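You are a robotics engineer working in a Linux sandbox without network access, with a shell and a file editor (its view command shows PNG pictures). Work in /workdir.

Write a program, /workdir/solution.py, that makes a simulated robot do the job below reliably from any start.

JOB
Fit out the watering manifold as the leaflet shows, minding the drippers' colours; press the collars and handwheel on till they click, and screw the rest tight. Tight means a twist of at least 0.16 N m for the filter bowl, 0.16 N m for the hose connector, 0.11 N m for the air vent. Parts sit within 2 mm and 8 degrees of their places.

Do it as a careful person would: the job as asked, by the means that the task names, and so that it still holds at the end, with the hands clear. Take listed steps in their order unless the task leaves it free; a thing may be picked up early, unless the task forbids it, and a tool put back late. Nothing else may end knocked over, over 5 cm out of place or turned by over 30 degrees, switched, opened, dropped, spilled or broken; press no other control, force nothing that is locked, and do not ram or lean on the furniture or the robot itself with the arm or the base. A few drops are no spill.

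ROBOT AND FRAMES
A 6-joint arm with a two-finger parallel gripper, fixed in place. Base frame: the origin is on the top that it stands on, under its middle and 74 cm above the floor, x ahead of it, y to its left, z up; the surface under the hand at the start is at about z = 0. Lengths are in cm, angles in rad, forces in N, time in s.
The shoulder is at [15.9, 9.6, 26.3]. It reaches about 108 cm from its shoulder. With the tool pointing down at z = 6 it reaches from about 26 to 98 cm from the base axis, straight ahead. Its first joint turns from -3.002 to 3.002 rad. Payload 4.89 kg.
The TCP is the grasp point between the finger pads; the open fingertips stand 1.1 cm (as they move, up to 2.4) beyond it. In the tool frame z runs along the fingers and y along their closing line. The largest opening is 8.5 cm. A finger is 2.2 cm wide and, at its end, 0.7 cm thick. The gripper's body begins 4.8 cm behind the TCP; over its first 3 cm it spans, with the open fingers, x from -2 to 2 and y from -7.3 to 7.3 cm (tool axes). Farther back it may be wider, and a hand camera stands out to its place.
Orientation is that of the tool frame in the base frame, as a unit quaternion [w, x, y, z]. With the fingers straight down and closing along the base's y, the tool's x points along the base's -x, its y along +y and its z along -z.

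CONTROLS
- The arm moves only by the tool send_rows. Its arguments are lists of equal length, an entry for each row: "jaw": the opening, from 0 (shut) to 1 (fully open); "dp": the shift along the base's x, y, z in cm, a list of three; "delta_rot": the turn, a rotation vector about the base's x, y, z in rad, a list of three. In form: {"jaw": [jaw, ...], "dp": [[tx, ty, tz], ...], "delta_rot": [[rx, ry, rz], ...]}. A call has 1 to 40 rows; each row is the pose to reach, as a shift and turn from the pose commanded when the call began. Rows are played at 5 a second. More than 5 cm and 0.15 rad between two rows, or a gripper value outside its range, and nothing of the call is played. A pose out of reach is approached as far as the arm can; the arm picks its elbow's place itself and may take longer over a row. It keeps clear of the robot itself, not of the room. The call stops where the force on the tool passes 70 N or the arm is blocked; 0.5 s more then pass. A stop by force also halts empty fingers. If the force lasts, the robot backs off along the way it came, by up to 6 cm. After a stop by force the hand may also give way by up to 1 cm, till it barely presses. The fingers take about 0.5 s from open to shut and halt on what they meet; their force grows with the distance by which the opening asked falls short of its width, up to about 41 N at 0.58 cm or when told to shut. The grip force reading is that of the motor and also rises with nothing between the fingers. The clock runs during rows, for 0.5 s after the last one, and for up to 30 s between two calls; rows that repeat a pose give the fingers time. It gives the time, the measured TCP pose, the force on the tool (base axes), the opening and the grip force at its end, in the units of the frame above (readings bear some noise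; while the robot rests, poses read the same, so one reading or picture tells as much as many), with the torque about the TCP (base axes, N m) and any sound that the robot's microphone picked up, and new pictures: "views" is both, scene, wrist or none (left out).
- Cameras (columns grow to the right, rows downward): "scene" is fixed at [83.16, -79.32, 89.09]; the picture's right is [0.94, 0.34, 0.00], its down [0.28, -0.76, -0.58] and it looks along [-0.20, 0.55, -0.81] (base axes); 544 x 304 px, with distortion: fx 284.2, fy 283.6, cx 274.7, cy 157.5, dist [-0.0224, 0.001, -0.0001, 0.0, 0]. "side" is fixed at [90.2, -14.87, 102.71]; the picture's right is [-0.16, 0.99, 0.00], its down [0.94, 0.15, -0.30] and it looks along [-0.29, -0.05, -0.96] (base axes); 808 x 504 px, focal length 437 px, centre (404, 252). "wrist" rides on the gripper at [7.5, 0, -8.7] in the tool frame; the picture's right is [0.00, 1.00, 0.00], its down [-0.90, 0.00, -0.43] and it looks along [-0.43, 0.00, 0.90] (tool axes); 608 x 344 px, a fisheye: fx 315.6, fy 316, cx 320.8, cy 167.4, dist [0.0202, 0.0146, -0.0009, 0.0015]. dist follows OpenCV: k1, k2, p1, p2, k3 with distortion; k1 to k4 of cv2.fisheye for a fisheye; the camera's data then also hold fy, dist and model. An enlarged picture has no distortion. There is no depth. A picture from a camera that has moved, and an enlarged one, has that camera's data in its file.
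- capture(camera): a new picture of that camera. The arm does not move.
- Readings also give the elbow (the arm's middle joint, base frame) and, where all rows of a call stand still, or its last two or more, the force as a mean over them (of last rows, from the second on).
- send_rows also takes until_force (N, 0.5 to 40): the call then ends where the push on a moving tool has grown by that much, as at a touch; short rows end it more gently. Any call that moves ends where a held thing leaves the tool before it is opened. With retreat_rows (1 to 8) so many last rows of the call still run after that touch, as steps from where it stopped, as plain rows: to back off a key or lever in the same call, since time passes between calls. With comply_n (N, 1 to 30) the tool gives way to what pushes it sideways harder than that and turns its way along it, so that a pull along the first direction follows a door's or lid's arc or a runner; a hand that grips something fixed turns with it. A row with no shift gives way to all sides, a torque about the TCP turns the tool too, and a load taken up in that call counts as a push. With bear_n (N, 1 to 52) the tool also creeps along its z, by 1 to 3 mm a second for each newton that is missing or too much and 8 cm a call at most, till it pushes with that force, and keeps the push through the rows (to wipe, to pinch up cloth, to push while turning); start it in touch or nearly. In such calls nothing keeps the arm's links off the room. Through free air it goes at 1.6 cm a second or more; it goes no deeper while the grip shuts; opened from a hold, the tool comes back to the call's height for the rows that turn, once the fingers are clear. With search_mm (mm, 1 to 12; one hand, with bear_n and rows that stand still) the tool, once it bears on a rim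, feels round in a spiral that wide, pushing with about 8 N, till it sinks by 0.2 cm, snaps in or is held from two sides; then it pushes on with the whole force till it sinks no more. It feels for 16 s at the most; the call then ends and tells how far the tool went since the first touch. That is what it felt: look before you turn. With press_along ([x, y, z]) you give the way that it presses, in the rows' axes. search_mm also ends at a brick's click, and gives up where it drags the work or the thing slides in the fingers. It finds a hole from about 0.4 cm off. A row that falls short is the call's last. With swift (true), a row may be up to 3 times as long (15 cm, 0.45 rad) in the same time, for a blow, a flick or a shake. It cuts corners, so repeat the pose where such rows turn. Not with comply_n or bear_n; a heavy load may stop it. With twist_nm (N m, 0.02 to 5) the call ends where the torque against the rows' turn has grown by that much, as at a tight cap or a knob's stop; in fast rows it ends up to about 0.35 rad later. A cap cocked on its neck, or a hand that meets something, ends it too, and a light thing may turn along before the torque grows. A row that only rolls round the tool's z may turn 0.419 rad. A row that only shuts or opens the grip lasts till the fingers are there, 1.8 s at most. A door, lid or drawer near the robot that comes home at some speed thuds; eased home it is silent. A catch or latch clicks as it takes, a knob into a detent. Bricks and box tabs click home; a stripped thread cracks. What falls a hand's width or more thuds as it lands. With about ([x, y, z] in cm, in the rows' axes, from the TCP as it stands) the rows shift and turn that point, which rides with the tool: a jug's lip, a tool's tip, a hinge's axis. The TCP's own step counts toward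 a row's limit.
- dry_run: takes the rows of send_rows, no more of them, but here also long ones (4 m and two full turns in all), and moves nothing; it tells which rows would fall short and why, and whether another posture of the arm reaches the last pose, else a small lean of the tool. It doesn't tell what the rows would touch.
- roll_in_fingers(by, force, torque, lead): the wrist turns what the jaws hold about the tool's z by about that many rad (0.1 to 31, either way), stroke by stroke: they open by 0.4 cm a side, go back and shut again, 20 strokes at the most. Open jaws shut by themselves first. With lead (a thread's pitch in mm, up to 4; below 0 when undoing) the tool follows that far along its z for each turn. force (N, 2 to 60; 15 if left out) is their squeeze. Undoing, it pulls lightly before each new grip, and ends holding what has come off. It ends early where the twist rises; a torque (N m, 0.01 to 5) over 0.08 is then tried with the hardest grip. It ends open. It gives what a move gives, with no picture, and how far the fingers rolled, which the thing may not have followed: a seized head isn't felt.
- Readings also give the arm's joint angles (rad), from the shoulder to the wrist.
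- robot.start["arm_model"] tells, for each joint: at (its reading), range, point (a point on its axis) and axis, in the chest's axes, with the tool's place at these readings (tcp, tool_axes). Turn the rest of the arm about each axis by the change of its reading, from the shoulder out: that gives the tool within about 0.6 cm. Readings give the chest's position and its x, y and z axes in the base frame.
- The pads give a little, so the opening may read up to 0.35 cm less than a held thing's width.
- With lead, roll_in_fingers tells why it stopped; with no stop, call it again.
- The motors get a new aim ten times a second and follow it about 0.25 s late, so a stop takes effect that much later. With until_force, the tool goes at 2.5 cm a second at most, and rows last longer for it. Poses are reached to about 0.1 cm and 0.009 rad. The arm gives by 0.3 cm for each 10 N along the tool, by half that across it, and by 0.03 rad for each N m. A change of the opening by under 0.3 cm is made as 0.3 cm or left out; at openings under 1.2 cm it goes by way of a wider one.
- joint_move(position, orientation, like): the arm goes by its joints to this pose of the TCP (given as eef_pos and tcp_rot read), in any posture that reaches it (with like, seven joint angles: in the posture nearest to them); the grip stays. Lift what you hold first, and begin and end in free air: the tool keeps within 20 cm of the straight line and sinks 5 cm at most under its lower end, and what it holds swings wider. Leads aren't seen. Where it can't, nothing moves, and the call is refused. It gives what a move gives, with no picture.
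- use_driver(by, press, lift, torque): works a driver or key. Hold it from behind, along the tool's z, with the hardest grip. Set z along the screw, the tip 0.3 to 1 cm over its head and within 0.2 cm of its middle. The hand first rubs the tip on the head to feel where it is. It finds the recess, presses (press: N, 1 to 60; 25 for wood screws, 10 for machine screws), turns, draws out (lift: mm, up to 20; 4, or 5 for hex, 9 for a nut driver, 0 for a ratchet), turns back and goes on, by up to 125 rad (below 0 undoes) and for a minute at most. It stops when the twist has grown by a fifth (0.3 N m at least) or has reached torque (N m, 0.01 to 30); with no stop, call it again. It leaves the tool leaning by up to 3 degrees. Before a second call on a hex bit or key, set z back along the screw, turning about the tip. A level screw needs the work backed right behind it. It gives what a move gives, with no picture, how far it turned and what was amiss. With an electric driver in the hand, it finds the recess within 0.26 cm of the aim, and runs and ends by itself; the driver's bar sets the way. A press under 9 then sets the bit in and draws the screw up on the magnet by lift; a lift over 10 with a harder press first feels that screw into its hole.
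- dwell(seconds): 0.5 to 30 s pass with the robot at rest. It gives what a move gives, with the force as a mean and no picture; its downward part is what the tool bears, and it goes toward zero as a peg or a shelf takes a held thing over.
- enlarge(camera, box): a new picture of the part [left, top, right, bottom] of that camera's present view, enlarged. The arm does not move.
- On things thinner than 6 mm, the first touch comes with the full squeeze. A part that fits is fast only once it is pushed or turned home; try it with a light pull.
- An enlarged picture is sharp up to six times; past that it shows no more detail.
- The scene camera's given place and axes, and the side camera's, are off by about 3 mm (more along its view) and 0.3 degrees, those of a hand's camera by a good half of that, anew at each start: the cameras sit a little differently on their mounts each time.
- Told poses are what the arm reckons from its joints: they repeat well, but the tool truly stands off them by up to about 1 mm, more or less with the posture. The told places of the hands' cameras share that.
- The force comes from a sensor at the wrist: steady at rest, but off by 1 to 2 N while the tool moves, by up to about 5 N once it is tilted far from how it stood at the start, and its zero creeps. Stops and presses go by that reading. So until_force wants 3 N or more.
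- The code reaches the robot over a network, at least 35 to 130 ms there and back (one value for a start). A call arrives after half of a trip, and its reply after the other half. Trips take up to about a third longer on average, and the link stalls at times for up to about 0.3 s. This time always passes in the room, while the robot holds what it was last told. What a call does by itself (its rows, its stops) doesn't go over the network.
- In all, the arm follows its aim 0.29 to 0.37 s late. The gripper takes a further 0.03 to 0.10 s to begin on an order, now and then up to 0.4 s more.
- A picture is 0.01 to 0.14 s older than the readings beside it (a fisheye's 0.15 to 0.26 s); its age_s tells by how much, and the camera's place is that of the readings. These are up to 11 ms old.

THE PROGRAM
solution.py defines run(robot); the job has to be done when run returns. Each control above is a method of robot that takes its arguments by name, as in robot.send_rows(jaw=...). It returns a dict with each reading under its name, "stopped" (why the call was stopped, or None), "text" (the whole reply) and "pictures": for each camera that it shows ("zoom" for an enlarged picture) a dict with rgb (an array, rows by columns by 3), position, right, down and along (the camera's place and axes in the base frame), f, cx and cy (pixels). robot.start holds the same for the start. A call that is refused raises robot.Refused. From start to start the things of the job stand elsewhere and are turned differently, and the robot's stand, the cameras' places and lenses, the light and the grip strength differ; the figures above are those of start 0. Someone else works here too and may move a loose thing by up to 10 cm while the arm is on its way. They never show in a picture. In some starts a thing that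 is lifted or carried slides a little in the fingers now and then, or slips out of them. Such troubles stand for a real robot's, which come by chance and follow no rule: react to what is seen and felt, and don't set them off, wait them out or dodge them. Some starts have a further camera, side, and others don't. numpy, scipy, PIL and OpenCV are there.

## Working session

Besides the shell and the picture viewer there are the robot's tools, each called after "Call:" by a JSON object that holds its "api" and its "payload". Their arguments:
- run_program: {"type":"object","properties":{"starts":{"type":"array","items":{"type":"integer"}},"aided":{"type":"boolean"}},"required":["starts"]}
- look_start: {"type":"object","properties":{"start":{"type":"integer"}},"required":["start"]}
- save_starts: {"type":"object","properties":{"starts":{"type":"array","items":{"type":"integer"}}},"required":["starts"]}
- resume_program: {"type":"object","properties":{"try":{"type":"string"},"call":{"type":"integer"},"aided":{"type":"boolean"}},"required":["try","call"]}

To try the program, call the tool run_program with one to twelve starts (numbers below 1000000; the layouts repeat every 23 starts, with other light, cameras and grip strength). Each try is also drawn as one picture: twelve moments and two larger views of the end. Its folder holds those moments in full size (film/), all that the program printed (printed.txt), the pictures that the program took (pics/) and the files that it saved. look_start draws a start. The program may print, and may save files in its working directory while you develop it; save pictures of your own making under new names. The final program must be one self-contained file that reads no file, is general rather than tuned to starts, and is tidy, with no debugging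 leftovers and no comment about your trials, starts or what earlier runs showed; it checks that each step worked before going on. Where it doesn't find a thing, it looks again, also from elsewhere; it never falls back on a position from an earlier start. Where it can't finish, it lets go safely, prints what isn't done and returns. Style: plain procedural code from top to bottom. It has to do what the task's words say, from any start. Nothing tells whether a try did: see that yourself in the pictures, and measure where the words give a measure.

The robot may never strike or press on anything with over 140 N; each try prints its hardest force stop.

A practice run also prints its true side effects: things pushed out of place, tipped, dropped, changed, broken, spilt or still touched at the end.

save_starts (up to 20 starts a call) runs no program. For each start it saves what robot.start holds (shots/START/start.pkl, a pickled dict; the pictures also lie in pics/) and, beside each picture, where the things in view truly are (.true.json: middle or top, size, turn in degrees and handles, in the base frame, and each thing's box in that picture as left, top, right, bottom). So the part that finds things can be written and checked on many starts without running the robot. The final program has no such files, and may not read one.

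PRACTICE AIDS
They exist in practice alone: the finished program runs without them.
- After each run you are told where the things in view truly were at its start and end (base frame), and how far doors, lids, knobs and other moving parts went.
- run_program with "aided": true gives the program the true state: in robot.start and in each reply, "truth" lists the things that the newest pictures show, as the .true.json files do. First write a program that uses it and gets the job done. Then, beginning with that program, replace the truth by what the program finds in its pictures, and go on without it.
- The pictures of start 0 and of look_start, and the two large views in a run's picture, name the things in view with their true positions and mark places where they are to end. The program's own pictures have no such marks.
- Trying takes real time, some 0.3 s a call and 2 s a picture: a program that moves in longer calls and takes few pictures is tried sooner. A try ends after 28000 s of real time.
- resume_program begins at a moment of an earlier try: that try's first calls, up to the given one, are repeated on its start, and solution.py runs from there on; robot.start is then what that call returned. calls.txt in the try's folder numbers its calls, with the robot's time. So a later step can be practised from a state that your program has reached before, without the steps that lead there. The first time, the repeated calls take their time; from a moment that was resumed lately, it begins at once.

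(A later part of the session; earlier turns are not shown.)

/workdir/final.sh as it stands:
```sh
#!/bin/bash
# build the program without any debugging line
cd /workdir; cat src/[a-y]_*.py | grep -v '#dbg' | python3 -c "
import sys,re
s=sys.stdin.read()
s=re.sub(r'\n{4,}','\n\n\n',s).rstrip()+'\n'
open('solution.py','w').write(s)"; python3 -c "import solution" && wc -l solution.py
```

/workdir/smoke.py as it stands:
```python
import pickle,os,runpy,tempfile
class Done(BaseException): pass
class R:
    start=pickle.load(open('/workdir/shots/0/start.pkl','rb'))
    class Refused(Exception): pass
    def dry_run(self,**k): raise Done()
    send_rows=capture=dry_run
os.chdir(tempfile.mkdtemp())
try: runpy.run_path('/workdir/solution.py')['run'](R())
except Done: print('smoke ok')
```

```bash
cd /workdir && ./final.sh && python3 lint.py; awk 'length>120' solution.py; python3 smoke.py | tail -5; grep -n "dbg\|log(\|open(\|pickle\|sys\." solution.py; cat src/b_vision.py | grep -v '#dbg'
```

```text
1974 solution.py
unused top-level: {'run'}
no docstring: []
smoke ok
221:    tone = cv2.GaussianBlur(100 * np.log(picture['rgb'].astype(np.float32) + 25), (0, 0), 0.7)

# ---------------------------------------------------------------------------------------------
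# Geometry

def turn(vector):
    return cv2.Rodrigues(np.asarray(vector, float))[0]


def turn_vector(rotation):
    return cv2.Rodrigues(rotation)[0].ravel()


def yawed(angle):
    return turn([0, 0, angle])


def unit(vectors):
    return vectors / (np.linalg.norm(vectors, axis=-1, keepdims=True) + 1e-12)


def wrap(angle):
    return (angle + np.pi) % (2 * np.pi) - np.pi


def to_world(pose, points):
    return np.asarray(points, float) @ pose[0].T + pose[1]


def to_local(pose, points):
    return (np.asarray(points, float) - pose[1]) @ pose[0]


def compose(outer, inner):
    return outer[0] @ inner[0], to_world(outer, inner[1])


def relative(outer, pose):
    return outer[0].T @ pose[0], to_local(outer, pose[1])


def standing(xy, z=0.0, yaw=0.0):
    return yawed(yaw), np.array([xy[0], xy[1], z], float)


def on_table(points):
    return points * [1, 1, 0]


def yaw_of(pose):
    return np.arctan2(pose[0][1, 0], pose[0][0, 0])


def lean_of(pose):
    """The angle between a pose's z axis and the vertical."""
    return np.arccos(np.clip(pose[0][2, 2], -1, 1))


def height_of(shape):
    return SHAPES[shape][0][-1][1]


def radius_of(shape):
    return max(r for r, _ in SHAPES[shape][0])


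def radii_at(profile, heights, beyond=None):
    """A profile's radius at these heights; beyond is the radius below and above it."""
    r, z = np.array(profile, float).T
    return np.interp(heights, z + 1e-6 * np.arange(len(z)), r, beyond, beyond)


def tip_length(gap):
    """How far the fingertips stand beyond the TCP at this opening."""
    return np.sqrt(32.5 - (gap / 2 - 0.6) ** 2) - 3.28


def leaflet_points(across, up):
    """Points of the leaflet's face, in the frame under the middle of its lower edge."""
    across, up = np.broadcast_arrays(np.asarray(across, float), np.asarray(up, float))
    return np.stack([across, up * np.sin(LEAFLET[2]), LEAFLET[3] + up * np.cos(LEAFLET[2])], -1)


# ---------------------------------------------------------------------------------------------
# Pictures

def wood_tone(tone):
    """The tone of the table's wood in a picture: the commonest light brown."""
    tone = tone[::3, ::3].reshape(-1, 3)
    warmth, redness, bright = tone[:, 0] - tone[:, 2], tone[:, 0] - tone[:, 1], tone.mean(1)
    brown = (warmth > 5) & (warmth < 60) & (redness > 0.15 * warmth) & (redness < 0.8 * warmth) & (bright > 450)
    if brown.sum() < 200:
        return np.float32([525, 516, 503])
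    brown &= bright >= np.percentile(bright[brown], 30)
    return np.median(tone[brown], 0)


def make_view(picture, hand=None, gap=None):
    """A picture with its camera; hand and gap are given where the camera rides on the hand."""
    axes = np.array([picture['right'], picture['down'], picture['along']], float).T
    left, _, right = np.linalg.svd(axes)
    tone = cv2.GaussianBlur(100 * np.log(picture['rgb'].astype(np.float32) + 25), (0, 0), 0.7)
    dx, dy = (cv2.Sobel(tone, -1, a, b, scale=0.125) for a, b in ((1, 0), (0, 1)))
    return Record(pose=(left @ right, np.array(picture['position'], float)), hand=hand, gap=gap,
                  tone=tone, wood=wood_tone(tone), colours={}, size=tone.shape[1::-1],
                  slopes=np.dstack([(dx * dx).sum(2), (dx * dy).sum(2), (dy * dy).sum(2)]),
                  focal=np.array([picture['f'], picture.get('fy', picture['f'])]),
                  centre=np.array([picture['cx'], picture['cy']]) - 0.5,
                  dist=np.array(picture.get('dist', np.zeros(5)), float), fisheye=picture.get('model') == 'fisheye')


def project(view, points):
    """The pixels at which a view shows these points."""
    local = to_local(view.pose, points)
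    flat = local[..., :2] / np.maximum(local[..., 2:], 1e-3)
    r, k = np.linalg.norm(flat, axis=-1, keepdims=True) + 1e-12, view.dist
    if view.fisheye:
        a = np.arctan(r)
        flat = flat / r * a * (1 + a ** 2 * (k[0] + a ** 2 * (k[1] + a ** 2 * (k[2] + a ** 2 * k[3]))))
    else:
        r = np.minimum(r, 1.5)
        flat = flat * (1 + r ** 2 * (k[0] + r ** 2 * k[1]))
    return np.clip(flat * view.focal + view.centre, -3000, 3000)


def pixels_per_cm(view, point):
    return view.focal[0] / np.linalg.norm(point - view.pose[1])


def sample(image, pixels):
    """The image's values at a two-dimensional array of pixels."""
    return cv2.remap(image, pixels.astype(np.float32), None, cv2.INTER_LINEAR, borderMode=cv2.BORDER_REPLICATE)


def behind_box(eye, points, low, high):
    """Which points have the box low..high between them and the eye."""
    way = points - eye
    way = np.where(np.abs(way) < 1e-9, 1e-9, way)
    a, b = (np.array(low) - eye) / way, (np.array(high) - eye) / way
    enter, leave = np.minimum(a, b).max(-1), np.maximum(a, b).min(-1)
    return (enter < leave) & (enter < 1) & (leave > 0)


def in_sight(view, points):
    """Which points are inside the picture and not behind the fingers."""
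    pixels = project(view, points)
    seen = ((pixels > 3) & (pixels < np.array(view.size) - 4)).all(-1)
    if view.hand is not None:
        eye, local = to_local(view.hand, view.pose[1]), to_local(view.hand, points)
        inner, tip = view.gap / 2, tip_length(view.gap)
        for mirror in ([1, 1, 1], [1, -1, 1]):
            for low, high in (((-1.1, inner - .03, tip - 4), (1.1, inner + .75, tip)),
                              ((-.8, inner + .5, tip - 4), (.8, inner + 1.45, tip - .6)),
                              ((-2, inner - .1, -9), (2, inner + 3.2, tip - 3.9))):
                seen &= ~behind_box(eye * mirror, local * mirror, low, high)
    return seen


# ---------------------------------------------------------------------------------------------
# Outlines and fitting them

def outline(shape, eye):
    """Points and tangents on a solid's rims and flanks, for an eye given in its own frame."""
    outside, bore = SHAPES[shape]
    points, tangents = [], []
    for r, z in np.array(outside + bore)[RIMS[shape]]:
        a = np.linspace(0, 2 * np.pi, int(10 + 22 * r), endpoint=False)
        points.append(np.c_[r * np.cos(a), r * np.sin(a), np.full(len(a), z)])
        tangents.append(np.c_[-np.sin(a), np.cos(a), 0 * a])
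    for (r0, z0), (r1, z1) in zip(outside, outside[1:]):
        if z1 - z0 < 0.35:
            continue
        graze = (r0 + (eye[2] - z0) * (r1 - r0) / (z1 - z0)) / (np.hypot(eye[0], eye[1]) + 1e-6)
        for side in (1, -1) if abs(graze) < 0.9 else ():
            a = np.arctan2(eye[1], eye[0]) + side * np.arccos(graze)
            ends = np.array([[r * np.cos(a), r * np.sin(a), z] for r, z in ((r0, z0), (r1, z1))])
            line, along = line_points(*ends, 0.3)
            points.append(line)
            tangents.append(along)
    return np.vstack(points), np.vstack(tangents)


def line_points(start, end, step):
    """Points along a line, and its direction at each."""
    count = max(1, int(np.linalg.norm(end - start) / step))
    points = start + (np.arange(count)[:, None] + 0.5) / count * (end - start)
    return points, np.tile(unit(end - start), (count, 1))


def polygon_points(corners, step):
    """Points along the sides of a polygon, and the side's direction at each."""
    corners = np.array(corners, float)
    sides = [line_points(a, b, step) for a, b in zip(corners, np.roll(corners, -1, 0))]
    return np.vstack([s[0] for s in sides]), np.vstack([s[1] for s in sides])


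def behind_solid(shape, eye, points):
    """Which points a solid hides from the eye; all are given in the solid's frame."""
    outside, bore = (np.array(p, float).reshape(-1, 2) for p in SHAPES[shape])
    way = unit(eye - points)
    middle = np.array([0, 0, outside[[0, -1], 1].mean()])
    bulk = np.linalg.norm(outside - [0, middle[2]], axis=1).max()
    ahead = ((middle - points) * way).sum(1)
    near = (np.linalg.norm(points + way * ahead[:, None] - middle, axis=1) < bulk) & (ahead > -bulk)
    first = np.maximum(ahead[near] - bulk, 0.05)
    steps = first[:, None] + (ahead[near] + bulk - first)[:, None] * np.linspace(0, 1, 40) ** 1.5
    path = points[near, None] + way[near, None] * steps[..., None]
    r, z = np.hypot(path[..., 0], path[..., 1]), path[..., 2]
    inside = r < radii_at(outside, z, 0) - 0.01
    if len(bore):
        inside &= r > radii_at(bore, z) + 0.01
    near[near] = inside.any(1)
    return near


def visible_edges(view, pose, model):
    """The points and tangents of a model's edges that this view shows, in the base frame.

    A model has solids and screens, as (shape, pose in the model), and may have straight lines.
    Screens only hide what lies behind them."""
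    eye = to_local(pose, view.pose[1])
    pieces = [model.lines] if model.lines else []
    for shape, place in model.solids:
        points, tangents = outline(shape, to_local(place, eye))
        pieces.append((to_world(place, points), tangents @ place[0].T))
    points, tangents = (np.vstack(column) for column in zip(*pieces))
    seen = in_sight(view, to_world(pose, points))
    for shape, place in model.solids + model.screens:
        seen[seen] = ~behind_solid(shape, to_local(place, eye), to_local(place, points[seen]))
    return to_world(pose, points[seen]), tangents[seen] @ pose[0].T


def make_model(solids=(), screens=(), lines=None):
    return Record(solids=list(solids), screens=list(screens), lines=lines)


def picture_normals(view, points, tangents):
    """The pixels of outline points, and the picture's directions along and across the outline there."""
    pixels = project(view, points)
    along = unit(project(view, points + 0.01 * tangents) - pixels)
    return pixels, along, along[:, ::-1] * [-1, 1]


def edge_strength(view, pixels, normals):
    """How clearly the picture has an edge across these normals, from -1 to 1."""
    xx, xy, yy = np.moveaxis(sample(view.slopes, pixels), -1, 0)
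    across = np.maximum(xx * normals[:, 0] ** 2 + 2 * xy * normals.prod(1) + yy * normals[:, 1] ** 2, 0)
    across, along = np.sqrt(across), np.sqrt(np.maximum(xx + yy - across, 0))
    return (across - along) / (across + along + 9)


def edge_offsets(view, points, tangents, reach):
    """For each outline point: how many pixels off the picture's edge is, how clear that edge is,
    how a shift of the point moves it across the edge, and whether that edge runs the right way."""
    pixels, along, normals = picture_normals(view, points, tangents)
    steps = np.arange(-reach - 1, reach + 1.01, 0.5)
    across = pixels[:, None] + normals[:, None] * steps[:, None]
    tone = sum(sample(view.tone, across + k * along[:, None]) for k in (-1, 0, 1)) / 3
    slope = np.linalg.norm(tone[:, 2:] - tone[:, :-2], axis=2)
    before, here, after, steps = slope[:, :-2], slope[:, 1:-1], slope[:, 2:], steps[2:-2]
    merit = np.sqrt(here) * (here >= after) * (here > before) * np.exp(-0.5 * (steps / (0.6 * reach)) ** 2)
    best = np.arange(len(points)), merit.argmax(1)
    bend = np.minimum(before[best] - 2 * here[best] + after[best], -1e-6)
    offsets = steps[best[1]] + np.clip(0.25 * (before[best] - after[best]) / bend, -0.5, 0.5)
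    clarity = np.clip((here[best] - 2) / 8, 0, 1) * (merit[best] > 0)
    gains = np.stack([((project(view, points + 0.01 * e) - pixels) * normals).sum(1) / 0.01 for e in LEVEL], 1)
    crisp = edge_strength(view, (pixels + normals * offsets[:, None])[None], normals)[0] > 0.12
    return offsets, clarity, gains, crisp


def nudged(pose, step, pivot=(0, 0, 0)):
    """The pose after a shift and a turn about a pivot, all given in its own frame."""
    rotation = turn(step[3:])
    return compose(pose, (rotation, step[:3] + pivot - rotation @ pivot))


def slide(view, pose, model, spans, pivot=(0, 0, 0)):
    """The pose on a grid of shifts and turns (spans, in its own frame) that lies best on edges."""
    points, tangents = visible_edges(view, pose, model)
    if len(points) < 8:
        return pose
    keep = slice(None, None, 1 + len(points) // 250)
    normals = picture_normals(view, points[keep], tangents[keep])[2]
    arms = to_local(pose, points[keep]) - pivot
    pitch = 1.6 / pixels_per_cm(view, points.mean(0))
    pitches = [pitch] * 3 + [pitch / np.linalg.norm(arms, axis=1).mean()] * 3
    axes = [np.linspace(-s, s, 2 * min(int(np.ceil(s / p)), 12) + 1) for s, p in zip(spans, pitches)]
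    steps = np.stack(np.meshgrid(*axes), -1).reshape(-1, 6)
    moved = arms + pivot + steps[:, None, :3] + np.cross(steps[:, None, 3:], arms)
    score = edge_strength(view, project(view, to_world(pose, moved)), normals).mean(1)
    return nudged(pose, steps[score.argmax()], pivot)


def fit(views, pose, model, slack, reaches=(3, 2, 1.5, 1.5), pivot=(0, 0, 0)):
    """Fit a model's pose to the edges of some views; slack is how free each shift and turn is.

    Gives the pose and the share of the visible outline that then lies on an edge."""
    stiffness, total = np.diag(1 / np.maximum(slack, 1e-5) ** 2), np.zeros(6)
    for reach in reaches:
        edges = [(view,) + visible_edges(view, pose, model) for view in views]
        edges = [edge + edge_offsets(*edge, reach) for edge in edges if len(edge[1]) >= 15]
        if not edges:
            return pose, 0.0
        points, _, offsets, clarity, gains, crisp = (np.concatenate(column) for column in list(zip(*edges))[1:])
        gains = gains @ pose[0]
        gains = np.c_[gains, np.cross(to_local(pose, points) - pivot, gains)]
        step = np.zeros(6)
        for _ in range(3):
            weights = clarity / (1 + ((offsets - gains @ step) / (0.35 * reach)) ** 2)
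            step = np.linalg.solve(gains.T @ (gains * weights[:, None]) + stiffness,
                                   gains.T @ (weights * offsets) - stiffness @ total)
        pose, total = nudged(pose, step, pivot), total + step
    return pose, float(np.mean(crisp * np.exp(-0.5 * ((offsets - gains @ step) / (0.2 + reach / 3)) ** 2)))


def remount(view, mount):
    """Correct a view of the hand's camera for how that camera really sits on the hand."""
    rotation = view.hand[0]
    view.pose = (turn(rotation @ mount[3:]) @ view.pose[0], view.pose[1] + rotation @ mount[:3])


def calibrate(views, pose, model):
    """Fit the manifold's pose and the mounting error of the hand's camera to several views at once."""
    stiffness = np.diag(1 / np.array([1, 1, 1e-4, 1e-4, 1e-4, .1, .15, .15, .25, .003, .003, .003]) ** 2)
    total = np.zeros(12)
    for reach in (5, 4, 3, 2, 1.5, 1.5, 1.5):
        rows = []
        for view in views:
            points, tangents = visible_edges(view, pose, model)
            offsets, clarity, gains, _ = edge_offsets(view, points, tangents, reach)
            rows.append(np.c_[gains @ pose[0], np.cross(points - pose[1], gains) @ pose[0], -gains @ view.hand[0],
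                              -np.cross(points - view.pose[1], gains) @ view.hand[0], offsets, clarity])
        rows = np.vstack(rows)
        gains, offsets, clarity, step = rows[:, :12], rows[:, 12], rows[:, 13], np.zeros(12)
        for _ in range(4):
            weights = 0.3 * clarity / (1 + ((offsets - gains @ step) / (0.35 * reach)) ** 2)
            step = np.linalg.solve(gains.T @ (gains * weights[:, None]) + stiffness,
                                   gains.T @ (weights * offsets) - stiffness @ total)
        pose, total = nudged(pose, step[:6]), total + step
        for view in views:
            remount(view, step[6:])
    return pose, total[6:]


# ---------------------------------------------------------------------------------------------
# Finding the manifold and the leaflet

def tones(view):
    """Brightness and warmth (red against blue) of each pixel."""
    tone = view.tone / 100
    return tone.mean(2), tone[..., 0] - tone[..., 2]


def sweep(view, image, points, xs, ys, yaws):
    """The image's mean over a group of points, for each place and yaw of the thing that has them.
    xs and ys are in steps of 1 cm. Points that are out of sight count as the image's mean."""
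    points = np.array(points, float)
    pad = int(np.linalg.norm(points[:, :2], axis=1).max()) + 2
    grid = np.stack(np.meshgrid(np.arange(xs[0] - pad, xs[-1] + pad + 1, 0.5),
                                np.arange(ys[0] - pad, ys[-1] + pad + 1, 0.5), indexing='ij'), -1)
    total = np.zeros((len(yaws), len(xs), len(ys)), np.float32)
    for z in np.unique(points[:, 2]):
        plane = np.dstack([grid, np.full(grid.shape[:2], z)])
        layer = np.where(in_sight(view, plane), sample(image, project(view, plane)), image.mean())
        for k, yaw in enumerate(yaws):
            for i, j in np.rint(2 * ((points[points[:, 2] == z] @ yawed(yaw).T)[:, :2] + pad)).astype(int):
                total[k] += layer[i:i + 2 * len(xs):2, j:j + 2 * len(ys):2]
    return total / len(points)


def best_places(score, xs, ys, yaws, count):
    """The poses at the highest separate peaks of a sweep's score."""
    for _ in range(count):
        k, i, j = np.unravel_index(score.argmax(), score.shape)
        yield standing((xs[i], ys[j]), yaw=yaws[k])
        score[np.abs(wrap(yaws - yaws[k])) < 0.4, max(i - 4, 0):i + 5, max(j - 4, 0):j + 5] = -np.inf


def manifold_model(fitted=(), with_board=False):
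    """The manifold's edges, with the parts fitted so far as (shape, pose on the manifold)."""
    x, y, z = BOARD
    lines = polygon_points([(-x, -y, z), (x, -y, z), (x, y, z), (-x, y, z)], 0.4) if with_board else None
    return make_model([(shape, standing(at)) for shape, at in FITTINGS] + list(fitted), lines=lines)


def manifold_solids(job):
    """The manifold's pipes and fittings and the parts fitted so far, in the base frame."""
    pipes = [('pipe', (yawed(yaw) @ turn([0, np.pi / 2, 0]), np.r_[at, 2.2])) for at, yaw in PIPES]
    return [(shape, compose(job.manifold, pose)) for shape, pose in pipes + manifold_model(job.fitted).solids]


def on_seat(job, at, height=0.0):
    """The pose of a part that stands at this place of the manifold."""
    return compose(job.manifold, standing(at, height))


def spot_manifold(view, middle, span, fitted=()):
    """Search a square of the table for the manifold: a pale board with dark pipes on wood."""
    xs, ys = (np.arange(-span, span + 1.0) + round(m) for m in middle[:2])
    yaws = np.radians(np.arange(-180, 180, 5))
    bright, warm = tones(view)
    wood = view.wood / 100
    brass = np.clip(warm - (wood[0] - wood[2]), 0, 0.6)
    grey = np.clip(1 - warm / (wood[0] - wood[2]), 0, 0.8) - brass
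    along = np.arange(-12, 12.1, 2)
    board = [(x, y, 1.1) for x in along for y in (-6.4, 0.3) if y < 0 or x < 9]
    pipes = [(x, y, 3.3) for x in along[1:-1] for y in (-3.4, 4.0) if y < 0 or abs(x - VALVE[0]) > 2]
    pipes += [(10.5, y, 3.3) for y in (-1.5, 0.3, 2)]
    around = polygon_points([(-15.3, -9.2, 0), (15.3, -9.2, 0), (15.3, 9.2, 0), (-15.3, 9.2, 0)], 3)[0]

    def mean(image, points):
        return sweep(view, image, points, xs, ys, yaws)
    score = (mean(grey, board + pipes) - mean(grey, around) + 0.4 * mean(brass, [VALVE + (4.0,)])
             + 0.6 * np.clip(mean(bright, board) - mean(bright, pipes), -0.5, 0.5))
    found = [fit_manifold(view, pose, fitted) for pose in best_places(score, xs, ys, yaws, 3)]
    return max(found, key=lambda f: f[1])


def fit_manifold(view, pose, fitted=()):
    """Fit the manifold from a pose that may be about a centimetre off."""
    model = manifold_model(fitted, with_board=True)
    pose = slide(view, pose, model, (1.0, 1.0, 0, 0, 0, 0.06))
    return fit([view], pose, model, (1, 1, 0, 0, 0, 0.1))


def spot_leaflet(view, manifold):
    """Search behind the manifold for the leaflet: a white sheet with two dark drawings at its foot."""
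    middle = to_world(manifold, (0, 20, 0))
    xs, ys = (np.arange(-22, 23.0) + round(m) for m in middle[:2])
    yaws = yaw_of(manifold) + np.radians(np.arange(-50, 51, 2.5))
    bright, warm = tones(view)
    wood = view.wood / 100
    white = np.clip(1 - warm / (wood[0] - wood[2]), 0, 0.7) + np.clip(bright - wood.mean(), -0.6, 0.3)
    rungs, columns = np.array([0.7, 5, 10, 15, 20]), np.arange(-20, 21, 4)
    sheet = np.vstack([leaflet_points(columns, 0.7), leaflet_points(columns, 20)]
                      + [leaflet_points(x, rungs) for x in (-20.2, 20.2)])
    dark = np.vstack([leaflet_points(x, (2.5, 5)) for x in (9, 12, 15, 18)] + [leaflet_points((-3, 0, 2), 4)])
    beside = np.vstack([leaflet_points(x, rungs) for x in (-22.5, 22.5)] + [[(x, -1.5, 0) for x in columns]])

    def mean(points):
        return sweep(view, white, points, xs, ys, yaws)
    half, length = LEAFLET[:2]
    model = make_model(lines=polygon_points(leaflet_points((-half, half, half, -half), (0, 0, length, length)), 0.7))
    found = []
    for pose in best_places(mean(sheet) - 0.6 * mean(beside) - 0.4 * mean(dark), xs, ys, yaws, 2):
        pose = slide(view, pose, model, (1.5, 1.5, 0, 0, 0, 0.05))
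        found.append(fit([view], pose, model, (1, 1, 0.02, 0.003, 0, 0.1)))
    return max(found, key=lambda f: f[1])[0]
```

```bash
cd /workdir && cat src/c_parts.py | grep -v '#dbg'
```

```text
# ---------------------------------------------------------------------------------------------
# Finding the parts

def ramp(values, zero, one):
    return np.clip((values - zero) / (one - zero), 0, 1)


def likeness(view, kind):
    """How much each pixel has the colour of this kind of part, from 0 to 1."""
    if kind in view.colours:
        return view.colours[kind]
    hue, spread, strength, darkest, brightest = KINDS[kind][2]
    tone = view.tone - view.wood
    red, yellow, bright = tone[..., 0] - tone[..., 1], tone[..., 1] - tone[..., 2], tone.mean(2)
    lit = ramp(bright, darkest - 20, darkest + 5) * ramp(bright, brightest + 10, brightest - 20)
    chroma, warmth = np.hypot(red, yellow), view.wood[0] - view.wood[2]
    if hue is None:
        colour = ramp(-(red + yellow), 0.2 * warmth, 0.9 * warmth + 2) * ramp(chroma - warmth, 30, 15)
    else:
        off = np.abs(wrap(np.arctan2(yellow, red) - np.radians(hue))) / np.radians(spread)
        colour = ramp(off, 1.1, 0.6) * ramp(chroma / strength, 0.35, 0.9) * ramp(chroma / strength, 5, 3.5)
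    view.colours[kind] = (lit * colour).astype(np.float32)
    return view.colours[kind]


def skin(shape):
    """Points spread over the outside of a solid."""
    heights = np.linspace(RACK[1] - RACK[0] + 0.1 if shape == 'dripper' else 0.02, height_of(shape) - 0.02, 9)
    a, z = (grid.ravel() for grid in np.meshgrid(np.linspace(0, 2 * np.pi, 16, endpoint=False), heights))
    r = radii_at(SHAPES[shape][0], z)
    return np.c_[r * np.cos(a), r * np.sin(a), z]


def coverage(view, image, shape, pose):
    """How well the image's bright patch matches the silhouette of a solid, from -1 to 1."""
    points = skin(shape)
    seen = in_sight(view, to_world(pose, points))
    if seen.mean() < 0.6:
        return 0.0
    inner = points * [0.86, 0.86, 0.9] + 0.05 * height_of(shape) * UP
    inside = sample(image, project(view, to_world(pose, inner[seen]))[None]).mean()
    hull = cv2.convexHull(project(view, to_world(pose, points)).astype(np.float32))[:, 0]
    rim, along = polygon_points(hull, 1.5)
    rim = rim + along[:, ::-1] * [1, -1] * (1.5 + 0.3 * pixels_per_cm(view, pose[1]))
    return float(inside - sample(image, rim[None]).mean())


def patches(view, image, middle, span, z, radius):
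    """The places at height z, within a square, where the image has a bright patch of that radius."""
    steps = np.arange(-span, span, 0.25)
    plane = np.stack(np.meshgrid(steps + middle[0], steps + middle[1], [z]), -1)[:, :, 0]
    flat = sample(image, project(view, plane))
    blobs = cv2.GaussianBlur(flat, (0, 0), 2.8 * radius) - cv2.GaussianBlur(flat, (0, 0), 7 * radius)
    peaks = (blobs == cv2.dilate(blobs, np.ones((9, 9)))) & (blobs > 0.1)
    places = plane[peaks][np.argsort(-blobs[peaks])]
    return places[in_sight(view, places)]


def middle_of(shape, pose):
    return to_world(pose, height_of(shape) / 2 * UP)


def size_of(shape):
    """The diameter of the ball round a solid."""
    return 2 * np.linalg.norm(np.array(SHAPES[shape][0]) - [0, height_of(shape) / 2], axis=1).max()


def pointing(shape, middle, axis):
    """The pose of a solid with this middle and this axis."""
    across = np.cross(axis, LEVEL[np.argmin(np.abs(axis))])
    return np.c_[unit(across), np.cross(axis, unit(across)), axis], middle - height_of(shape) / 2 * axis


def lowest_point(shape, pose):
    """The height of a solid's lowest point."""
    r, z = np.array(SHAPES[shape][0]).T
    return pose[1][2] + (z * pose[0][2, 2] - r * np.sin(lean_of(pose))).min()


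def colour_patches(view, image, shape, middle, span, z, hidden):
    """The places at height z, within a square and not hidden, where the image has a patch of a part's size."""
    places = patches(view, image, middle, span, z, radius_of(shape))
    return places[distances(np.linspace(places, np.tile(view.pose[1], (len(places), 1)), 60), hidden).min(0) > 0]


def make_part(kind, pose, merit):
    """A loose part as it has been seen; merit tells how well it has matched the pictures."""
    return Record(kind=kind, shape=KINDS[kind][0], pose=pose, merit=merit)


def best_first(parts):
    return sorted(parts, key=lambda part: -part.merit)


def shifted(view, kind, pose, spans, screens=()):
    """The part that best fits a view once it is shifted by up to spans along the base's axes."""
    shape, frame, spans = KINDS[kind][0], (LEVEL, pose[1]), np.r_[spans, 0, 0, 0]
    model = make_model([(shape, relative(frame, pose))], [(other, relative(frame, place)) for other, place in screens])
    frame, quality = fit([view], slide(view, frame, model, spans), model, spans / 2, (3, 2, 1.5))
    pose = pose[0], frame[1]
    return make_part(kind, pose, quality + 0.3 * coverage(view, likeness(view, kind), shape, pose))


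def spot(view, kind, middle, span, hidden):
    """What looks like parts of one kind that stand upright within a square: drippers in their rack,
    the others on the table."""
    shape = KINDS[kind][0]
    image, height, floor = likeness(view, kind), height_of(shape), RACK[0] * (shape == 'dripper')
    found = []
    for place in colour_patches(view, image, shape, middle, span, floor + 0.6 * height, hidden)[:20]:
        if coverage(view, image, shape, standing(place, floor)) > 0.05:
            away = 0.05 * height * unit(on_table(place - view.pose[1]))
            poses = [standing(place + k * away, floor) for k in range(-4, 3)]
            found.append(shifted(view, kind, max(poses, key=lambda p: coverage(view, image, shape, p)), (0.6, 0.6, 0)))
    return found


def evidence(view, kind, shrink):
    """Nine shrunk pictures: how clearly an edge runs near each pixel in each of eight directions, and
    how much the pixel has a part's colour; each against its surroundings."""
    pixels = np.dstack(np.meshgrid(*(np.arange(size) for size in view.size)))
    near = np.ones((int(2.5 * shrink) | 1,) * 2)
    layers = [cv2.dilate(edge_strength(view, pixels, np.array([[np.cos(a), np.sin(a)]])).astype(np.float32), near)
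              for a in np.arange(8) * np.pi / 8] + [likeness(view, kind)]
    layers = [cv2.resize(layer, None, fx=1 / shrink, fy=1 / shrink, interpolation=cv2.INTER_AREA) for layer in layers]
    return np.array([layer - cv2.blur(layer, (width, width)) for layer, width in zip(layers, [13] * 8 + [81])])


def attitude_scores(view, kind, point, axes, middles):
    """How well a close view matches a part, for each direction of its axis and each place of its middle
    near a point. For each direction, the part's outline and colour are laid over the view at all shifts."""
    shape, nominal = KINDS[kind][0], np.r_[point[:2], 2.0]
    model, core = make_model([(shape, standing((0, 0)))]), 0.85 * skin(shape)[::7] + 0.075 * height_of(shape) * UP
    shrink = pixels_per_cm(view, nominal) * size_of(shape) / 40
    layers = np.pad(evidence(view, kind, shrink), ((0, 0), (40, 40), (40, 40)))
    cells = np.clip(np.rint((project(view, middles) + 0.5) / shrink - 0.5).astype(int), 0, layers.shape[1] - 81)
    low, extent = cells.min(0), np.ptp(cells, axis=0) + 1
    windows = np.lib.stride_tricks.sliding_window_view(layers, extent[::-1], (1, 2))
    zoom = np.rint(14 * to_local(view.pose, nominal)[2] / to_local(view.pose, middles)[:, 2]).astype(int)
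    zooms, zoom = np.unique(zoom, return_inverse=True)
    bare = Record(**{**vars(view), 'hand': None, 'size': (3000, 3000)})
    scores = np.zeros((len(axes), len(middles)), np.float32)
    for k, axis in enumerate(axes):
        pose = pointing(shape, nominal, axis)
        points, tangents = visible_edges(bare, pose, model)
        if len(points) < 8:
            continue
        keep = np.linspace(0, len(points) - 1, 60).astype(int)
        pixels, _, normals = picture_normals(view, points[keep], tangents[keep])
        pixels = np.vstack([pixels, project(view, to_world(pose, core))]) - project(view, nominal)
        layer = np.r_[np.rint(np.arctan2(normals[:, 1], normals[:, 0]) * 8 / np.pi).astype(int) % 8, [8] * len(core)]
        x, y = (np.clip(np.rint(pixels / shrink * zooms[:, None, None] / 14), -40, 40).astype(int) + 40 + low).T
        scores[k] = windows[layer[:, None], y, x].mean(0)[zoom, cells[:, 1] - low[1], cells[:, 0] - low[0]]
    return scores


def rough_poses(views, kind, point, blocks):
    """The poses near a point, in any attitude and close to some support, in which a part best matches
    several close views."""
    shape = KINDS[kind][0]
    size, bore = size_of(shape), min([r for r, _ in SHAPES[shape][1]] or [0])
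    across, heights = np.arange(-3, 3.01, size / 30), np.arange(0.4, 7.5, size / 30)
    middles = np.stack(np.meshgrid(point[0] + across, point[1] + across, heights), -1).reshape(-1, 3)
    room = np.minimum(distances(middles, blocks), middles[:, 2])
    middles = middles[(room > 0.25 - 1.2 * bore) & (room < size / 2 + 0.3)]
    if len(middles) == 0:
        return [standing(point)]
    rise, around = np.linspace(-1, 1, 400), np.arange(400) * 2.39996
    axes = np.c_[np.sqrt(1 - rise ** 2) * np.cos(around), np.sqrt(1 - rise ** 2) * np.sin(around), rise]
    axes = axes[200:] if shape in REVERSIBLE else axes
    scores = sum(attitude_scores(view, kind, point, axes, middles) for view in views)
    best, found = scores.argmax(1), []
    for k in np.argsort(-scores.max(1)):
        if all(axes[k] @ axis < 0.9 or np.linalg.norm(middles[best[k]] - middle) > 0.8 for middle, axis in found):
            found.append((middles[best[k]], axes[k]))
    return [pointing(shape, middle, axis) for middle, axis in found[:6]]


def flipped(shape, pose):
    return pointing(shape, middle_of(shape, pose), -pose[0][:, 2])


def refine(job, views, kind, pose, screens):
    """Fit a part's pose freely to several close views, from a pose that may be some millimetres off.
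    A pose that sinks into the manifold loses merit."""
    shape = KINDS[kind][0]
    for reaches in ((8, 7, 6, 5), (5, 5, 4, 4), (3, 3, 2.5)):
        model = make_model([(shape, standing((0, 0)))], [(other, relative(pose, place)) for other, place in screens])
        pose, quality = fit(views, pose, model, (0.3, 0.3, 0.3, 0.2, 0.2, 0), reaches, height_of(shape) / 2 * UP)
    colour = np.mean([coverage(view, likeness(view, kind), shape, pose) for view in views])
    core = 0.75 * to_world(pose, skin(shape)) + 0.25 * middle_of(shape, pose)
    sunk = -distances(core, manifold_obstacles(job)).min()
    return make_part(kind, pose, quality + 0.3 * colour - 0.4 * ramp(sunk, 0.12, 0.33))


def solids_near(job, point):
    """The known solids that may hide something at this point."""
    solids = manifold_solids(job) + [(part.shape, part.pose) for part in job.loose]
    return [(shape, pose) for shape, pose in solids if np.linalg.norm(middle_of(shape, pose) - point) < 9]


def locate(job, views, kind, point, guesses=()):
    """The part of this kind that several close views show near a point, in whatever attitude."""
    shape, screens = KINDS[kind][0], solids_near(job, point)
    poses = rough_poses(views, kind, point, obstacles(job)) + list(guesses)
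    seats = [on_seat(job, at, SEATS[shape][1]) for step, at in STEPS[len(job.fitted):] if step == kind]
    poses += [pose for pose in seats if np.linalg.norm((pose[1] - point)[:2]) < 3]
    best = best_first(refine(job, views, kind, pose, screens) for pose in poses)[0].pose
    part = best_first(refine(job, views, kind, pose, screens) for pose in (best, flipped(shape, best)))[0]
    if shape in REVERSIBLE and lean_of(part.pose) > np.pi / 2:
        part.pose = flipped(shape, part.pose)
    on_board = (np.abs(to_local(job.manifold, middle_of(shape, part.pose))[:2]) < BOARD[:2]).all()
    above = lowest_point(shape, part.pose) - BOARD[2] * on_board
    sight = np.mean([unit(part.pose[1] - view.pose[1]) for view in views], 0)
    part.pose = part.pose[0], part.pose[1] - sight / sight[2] * above * (abs(above) < 0.25)
    return part
```

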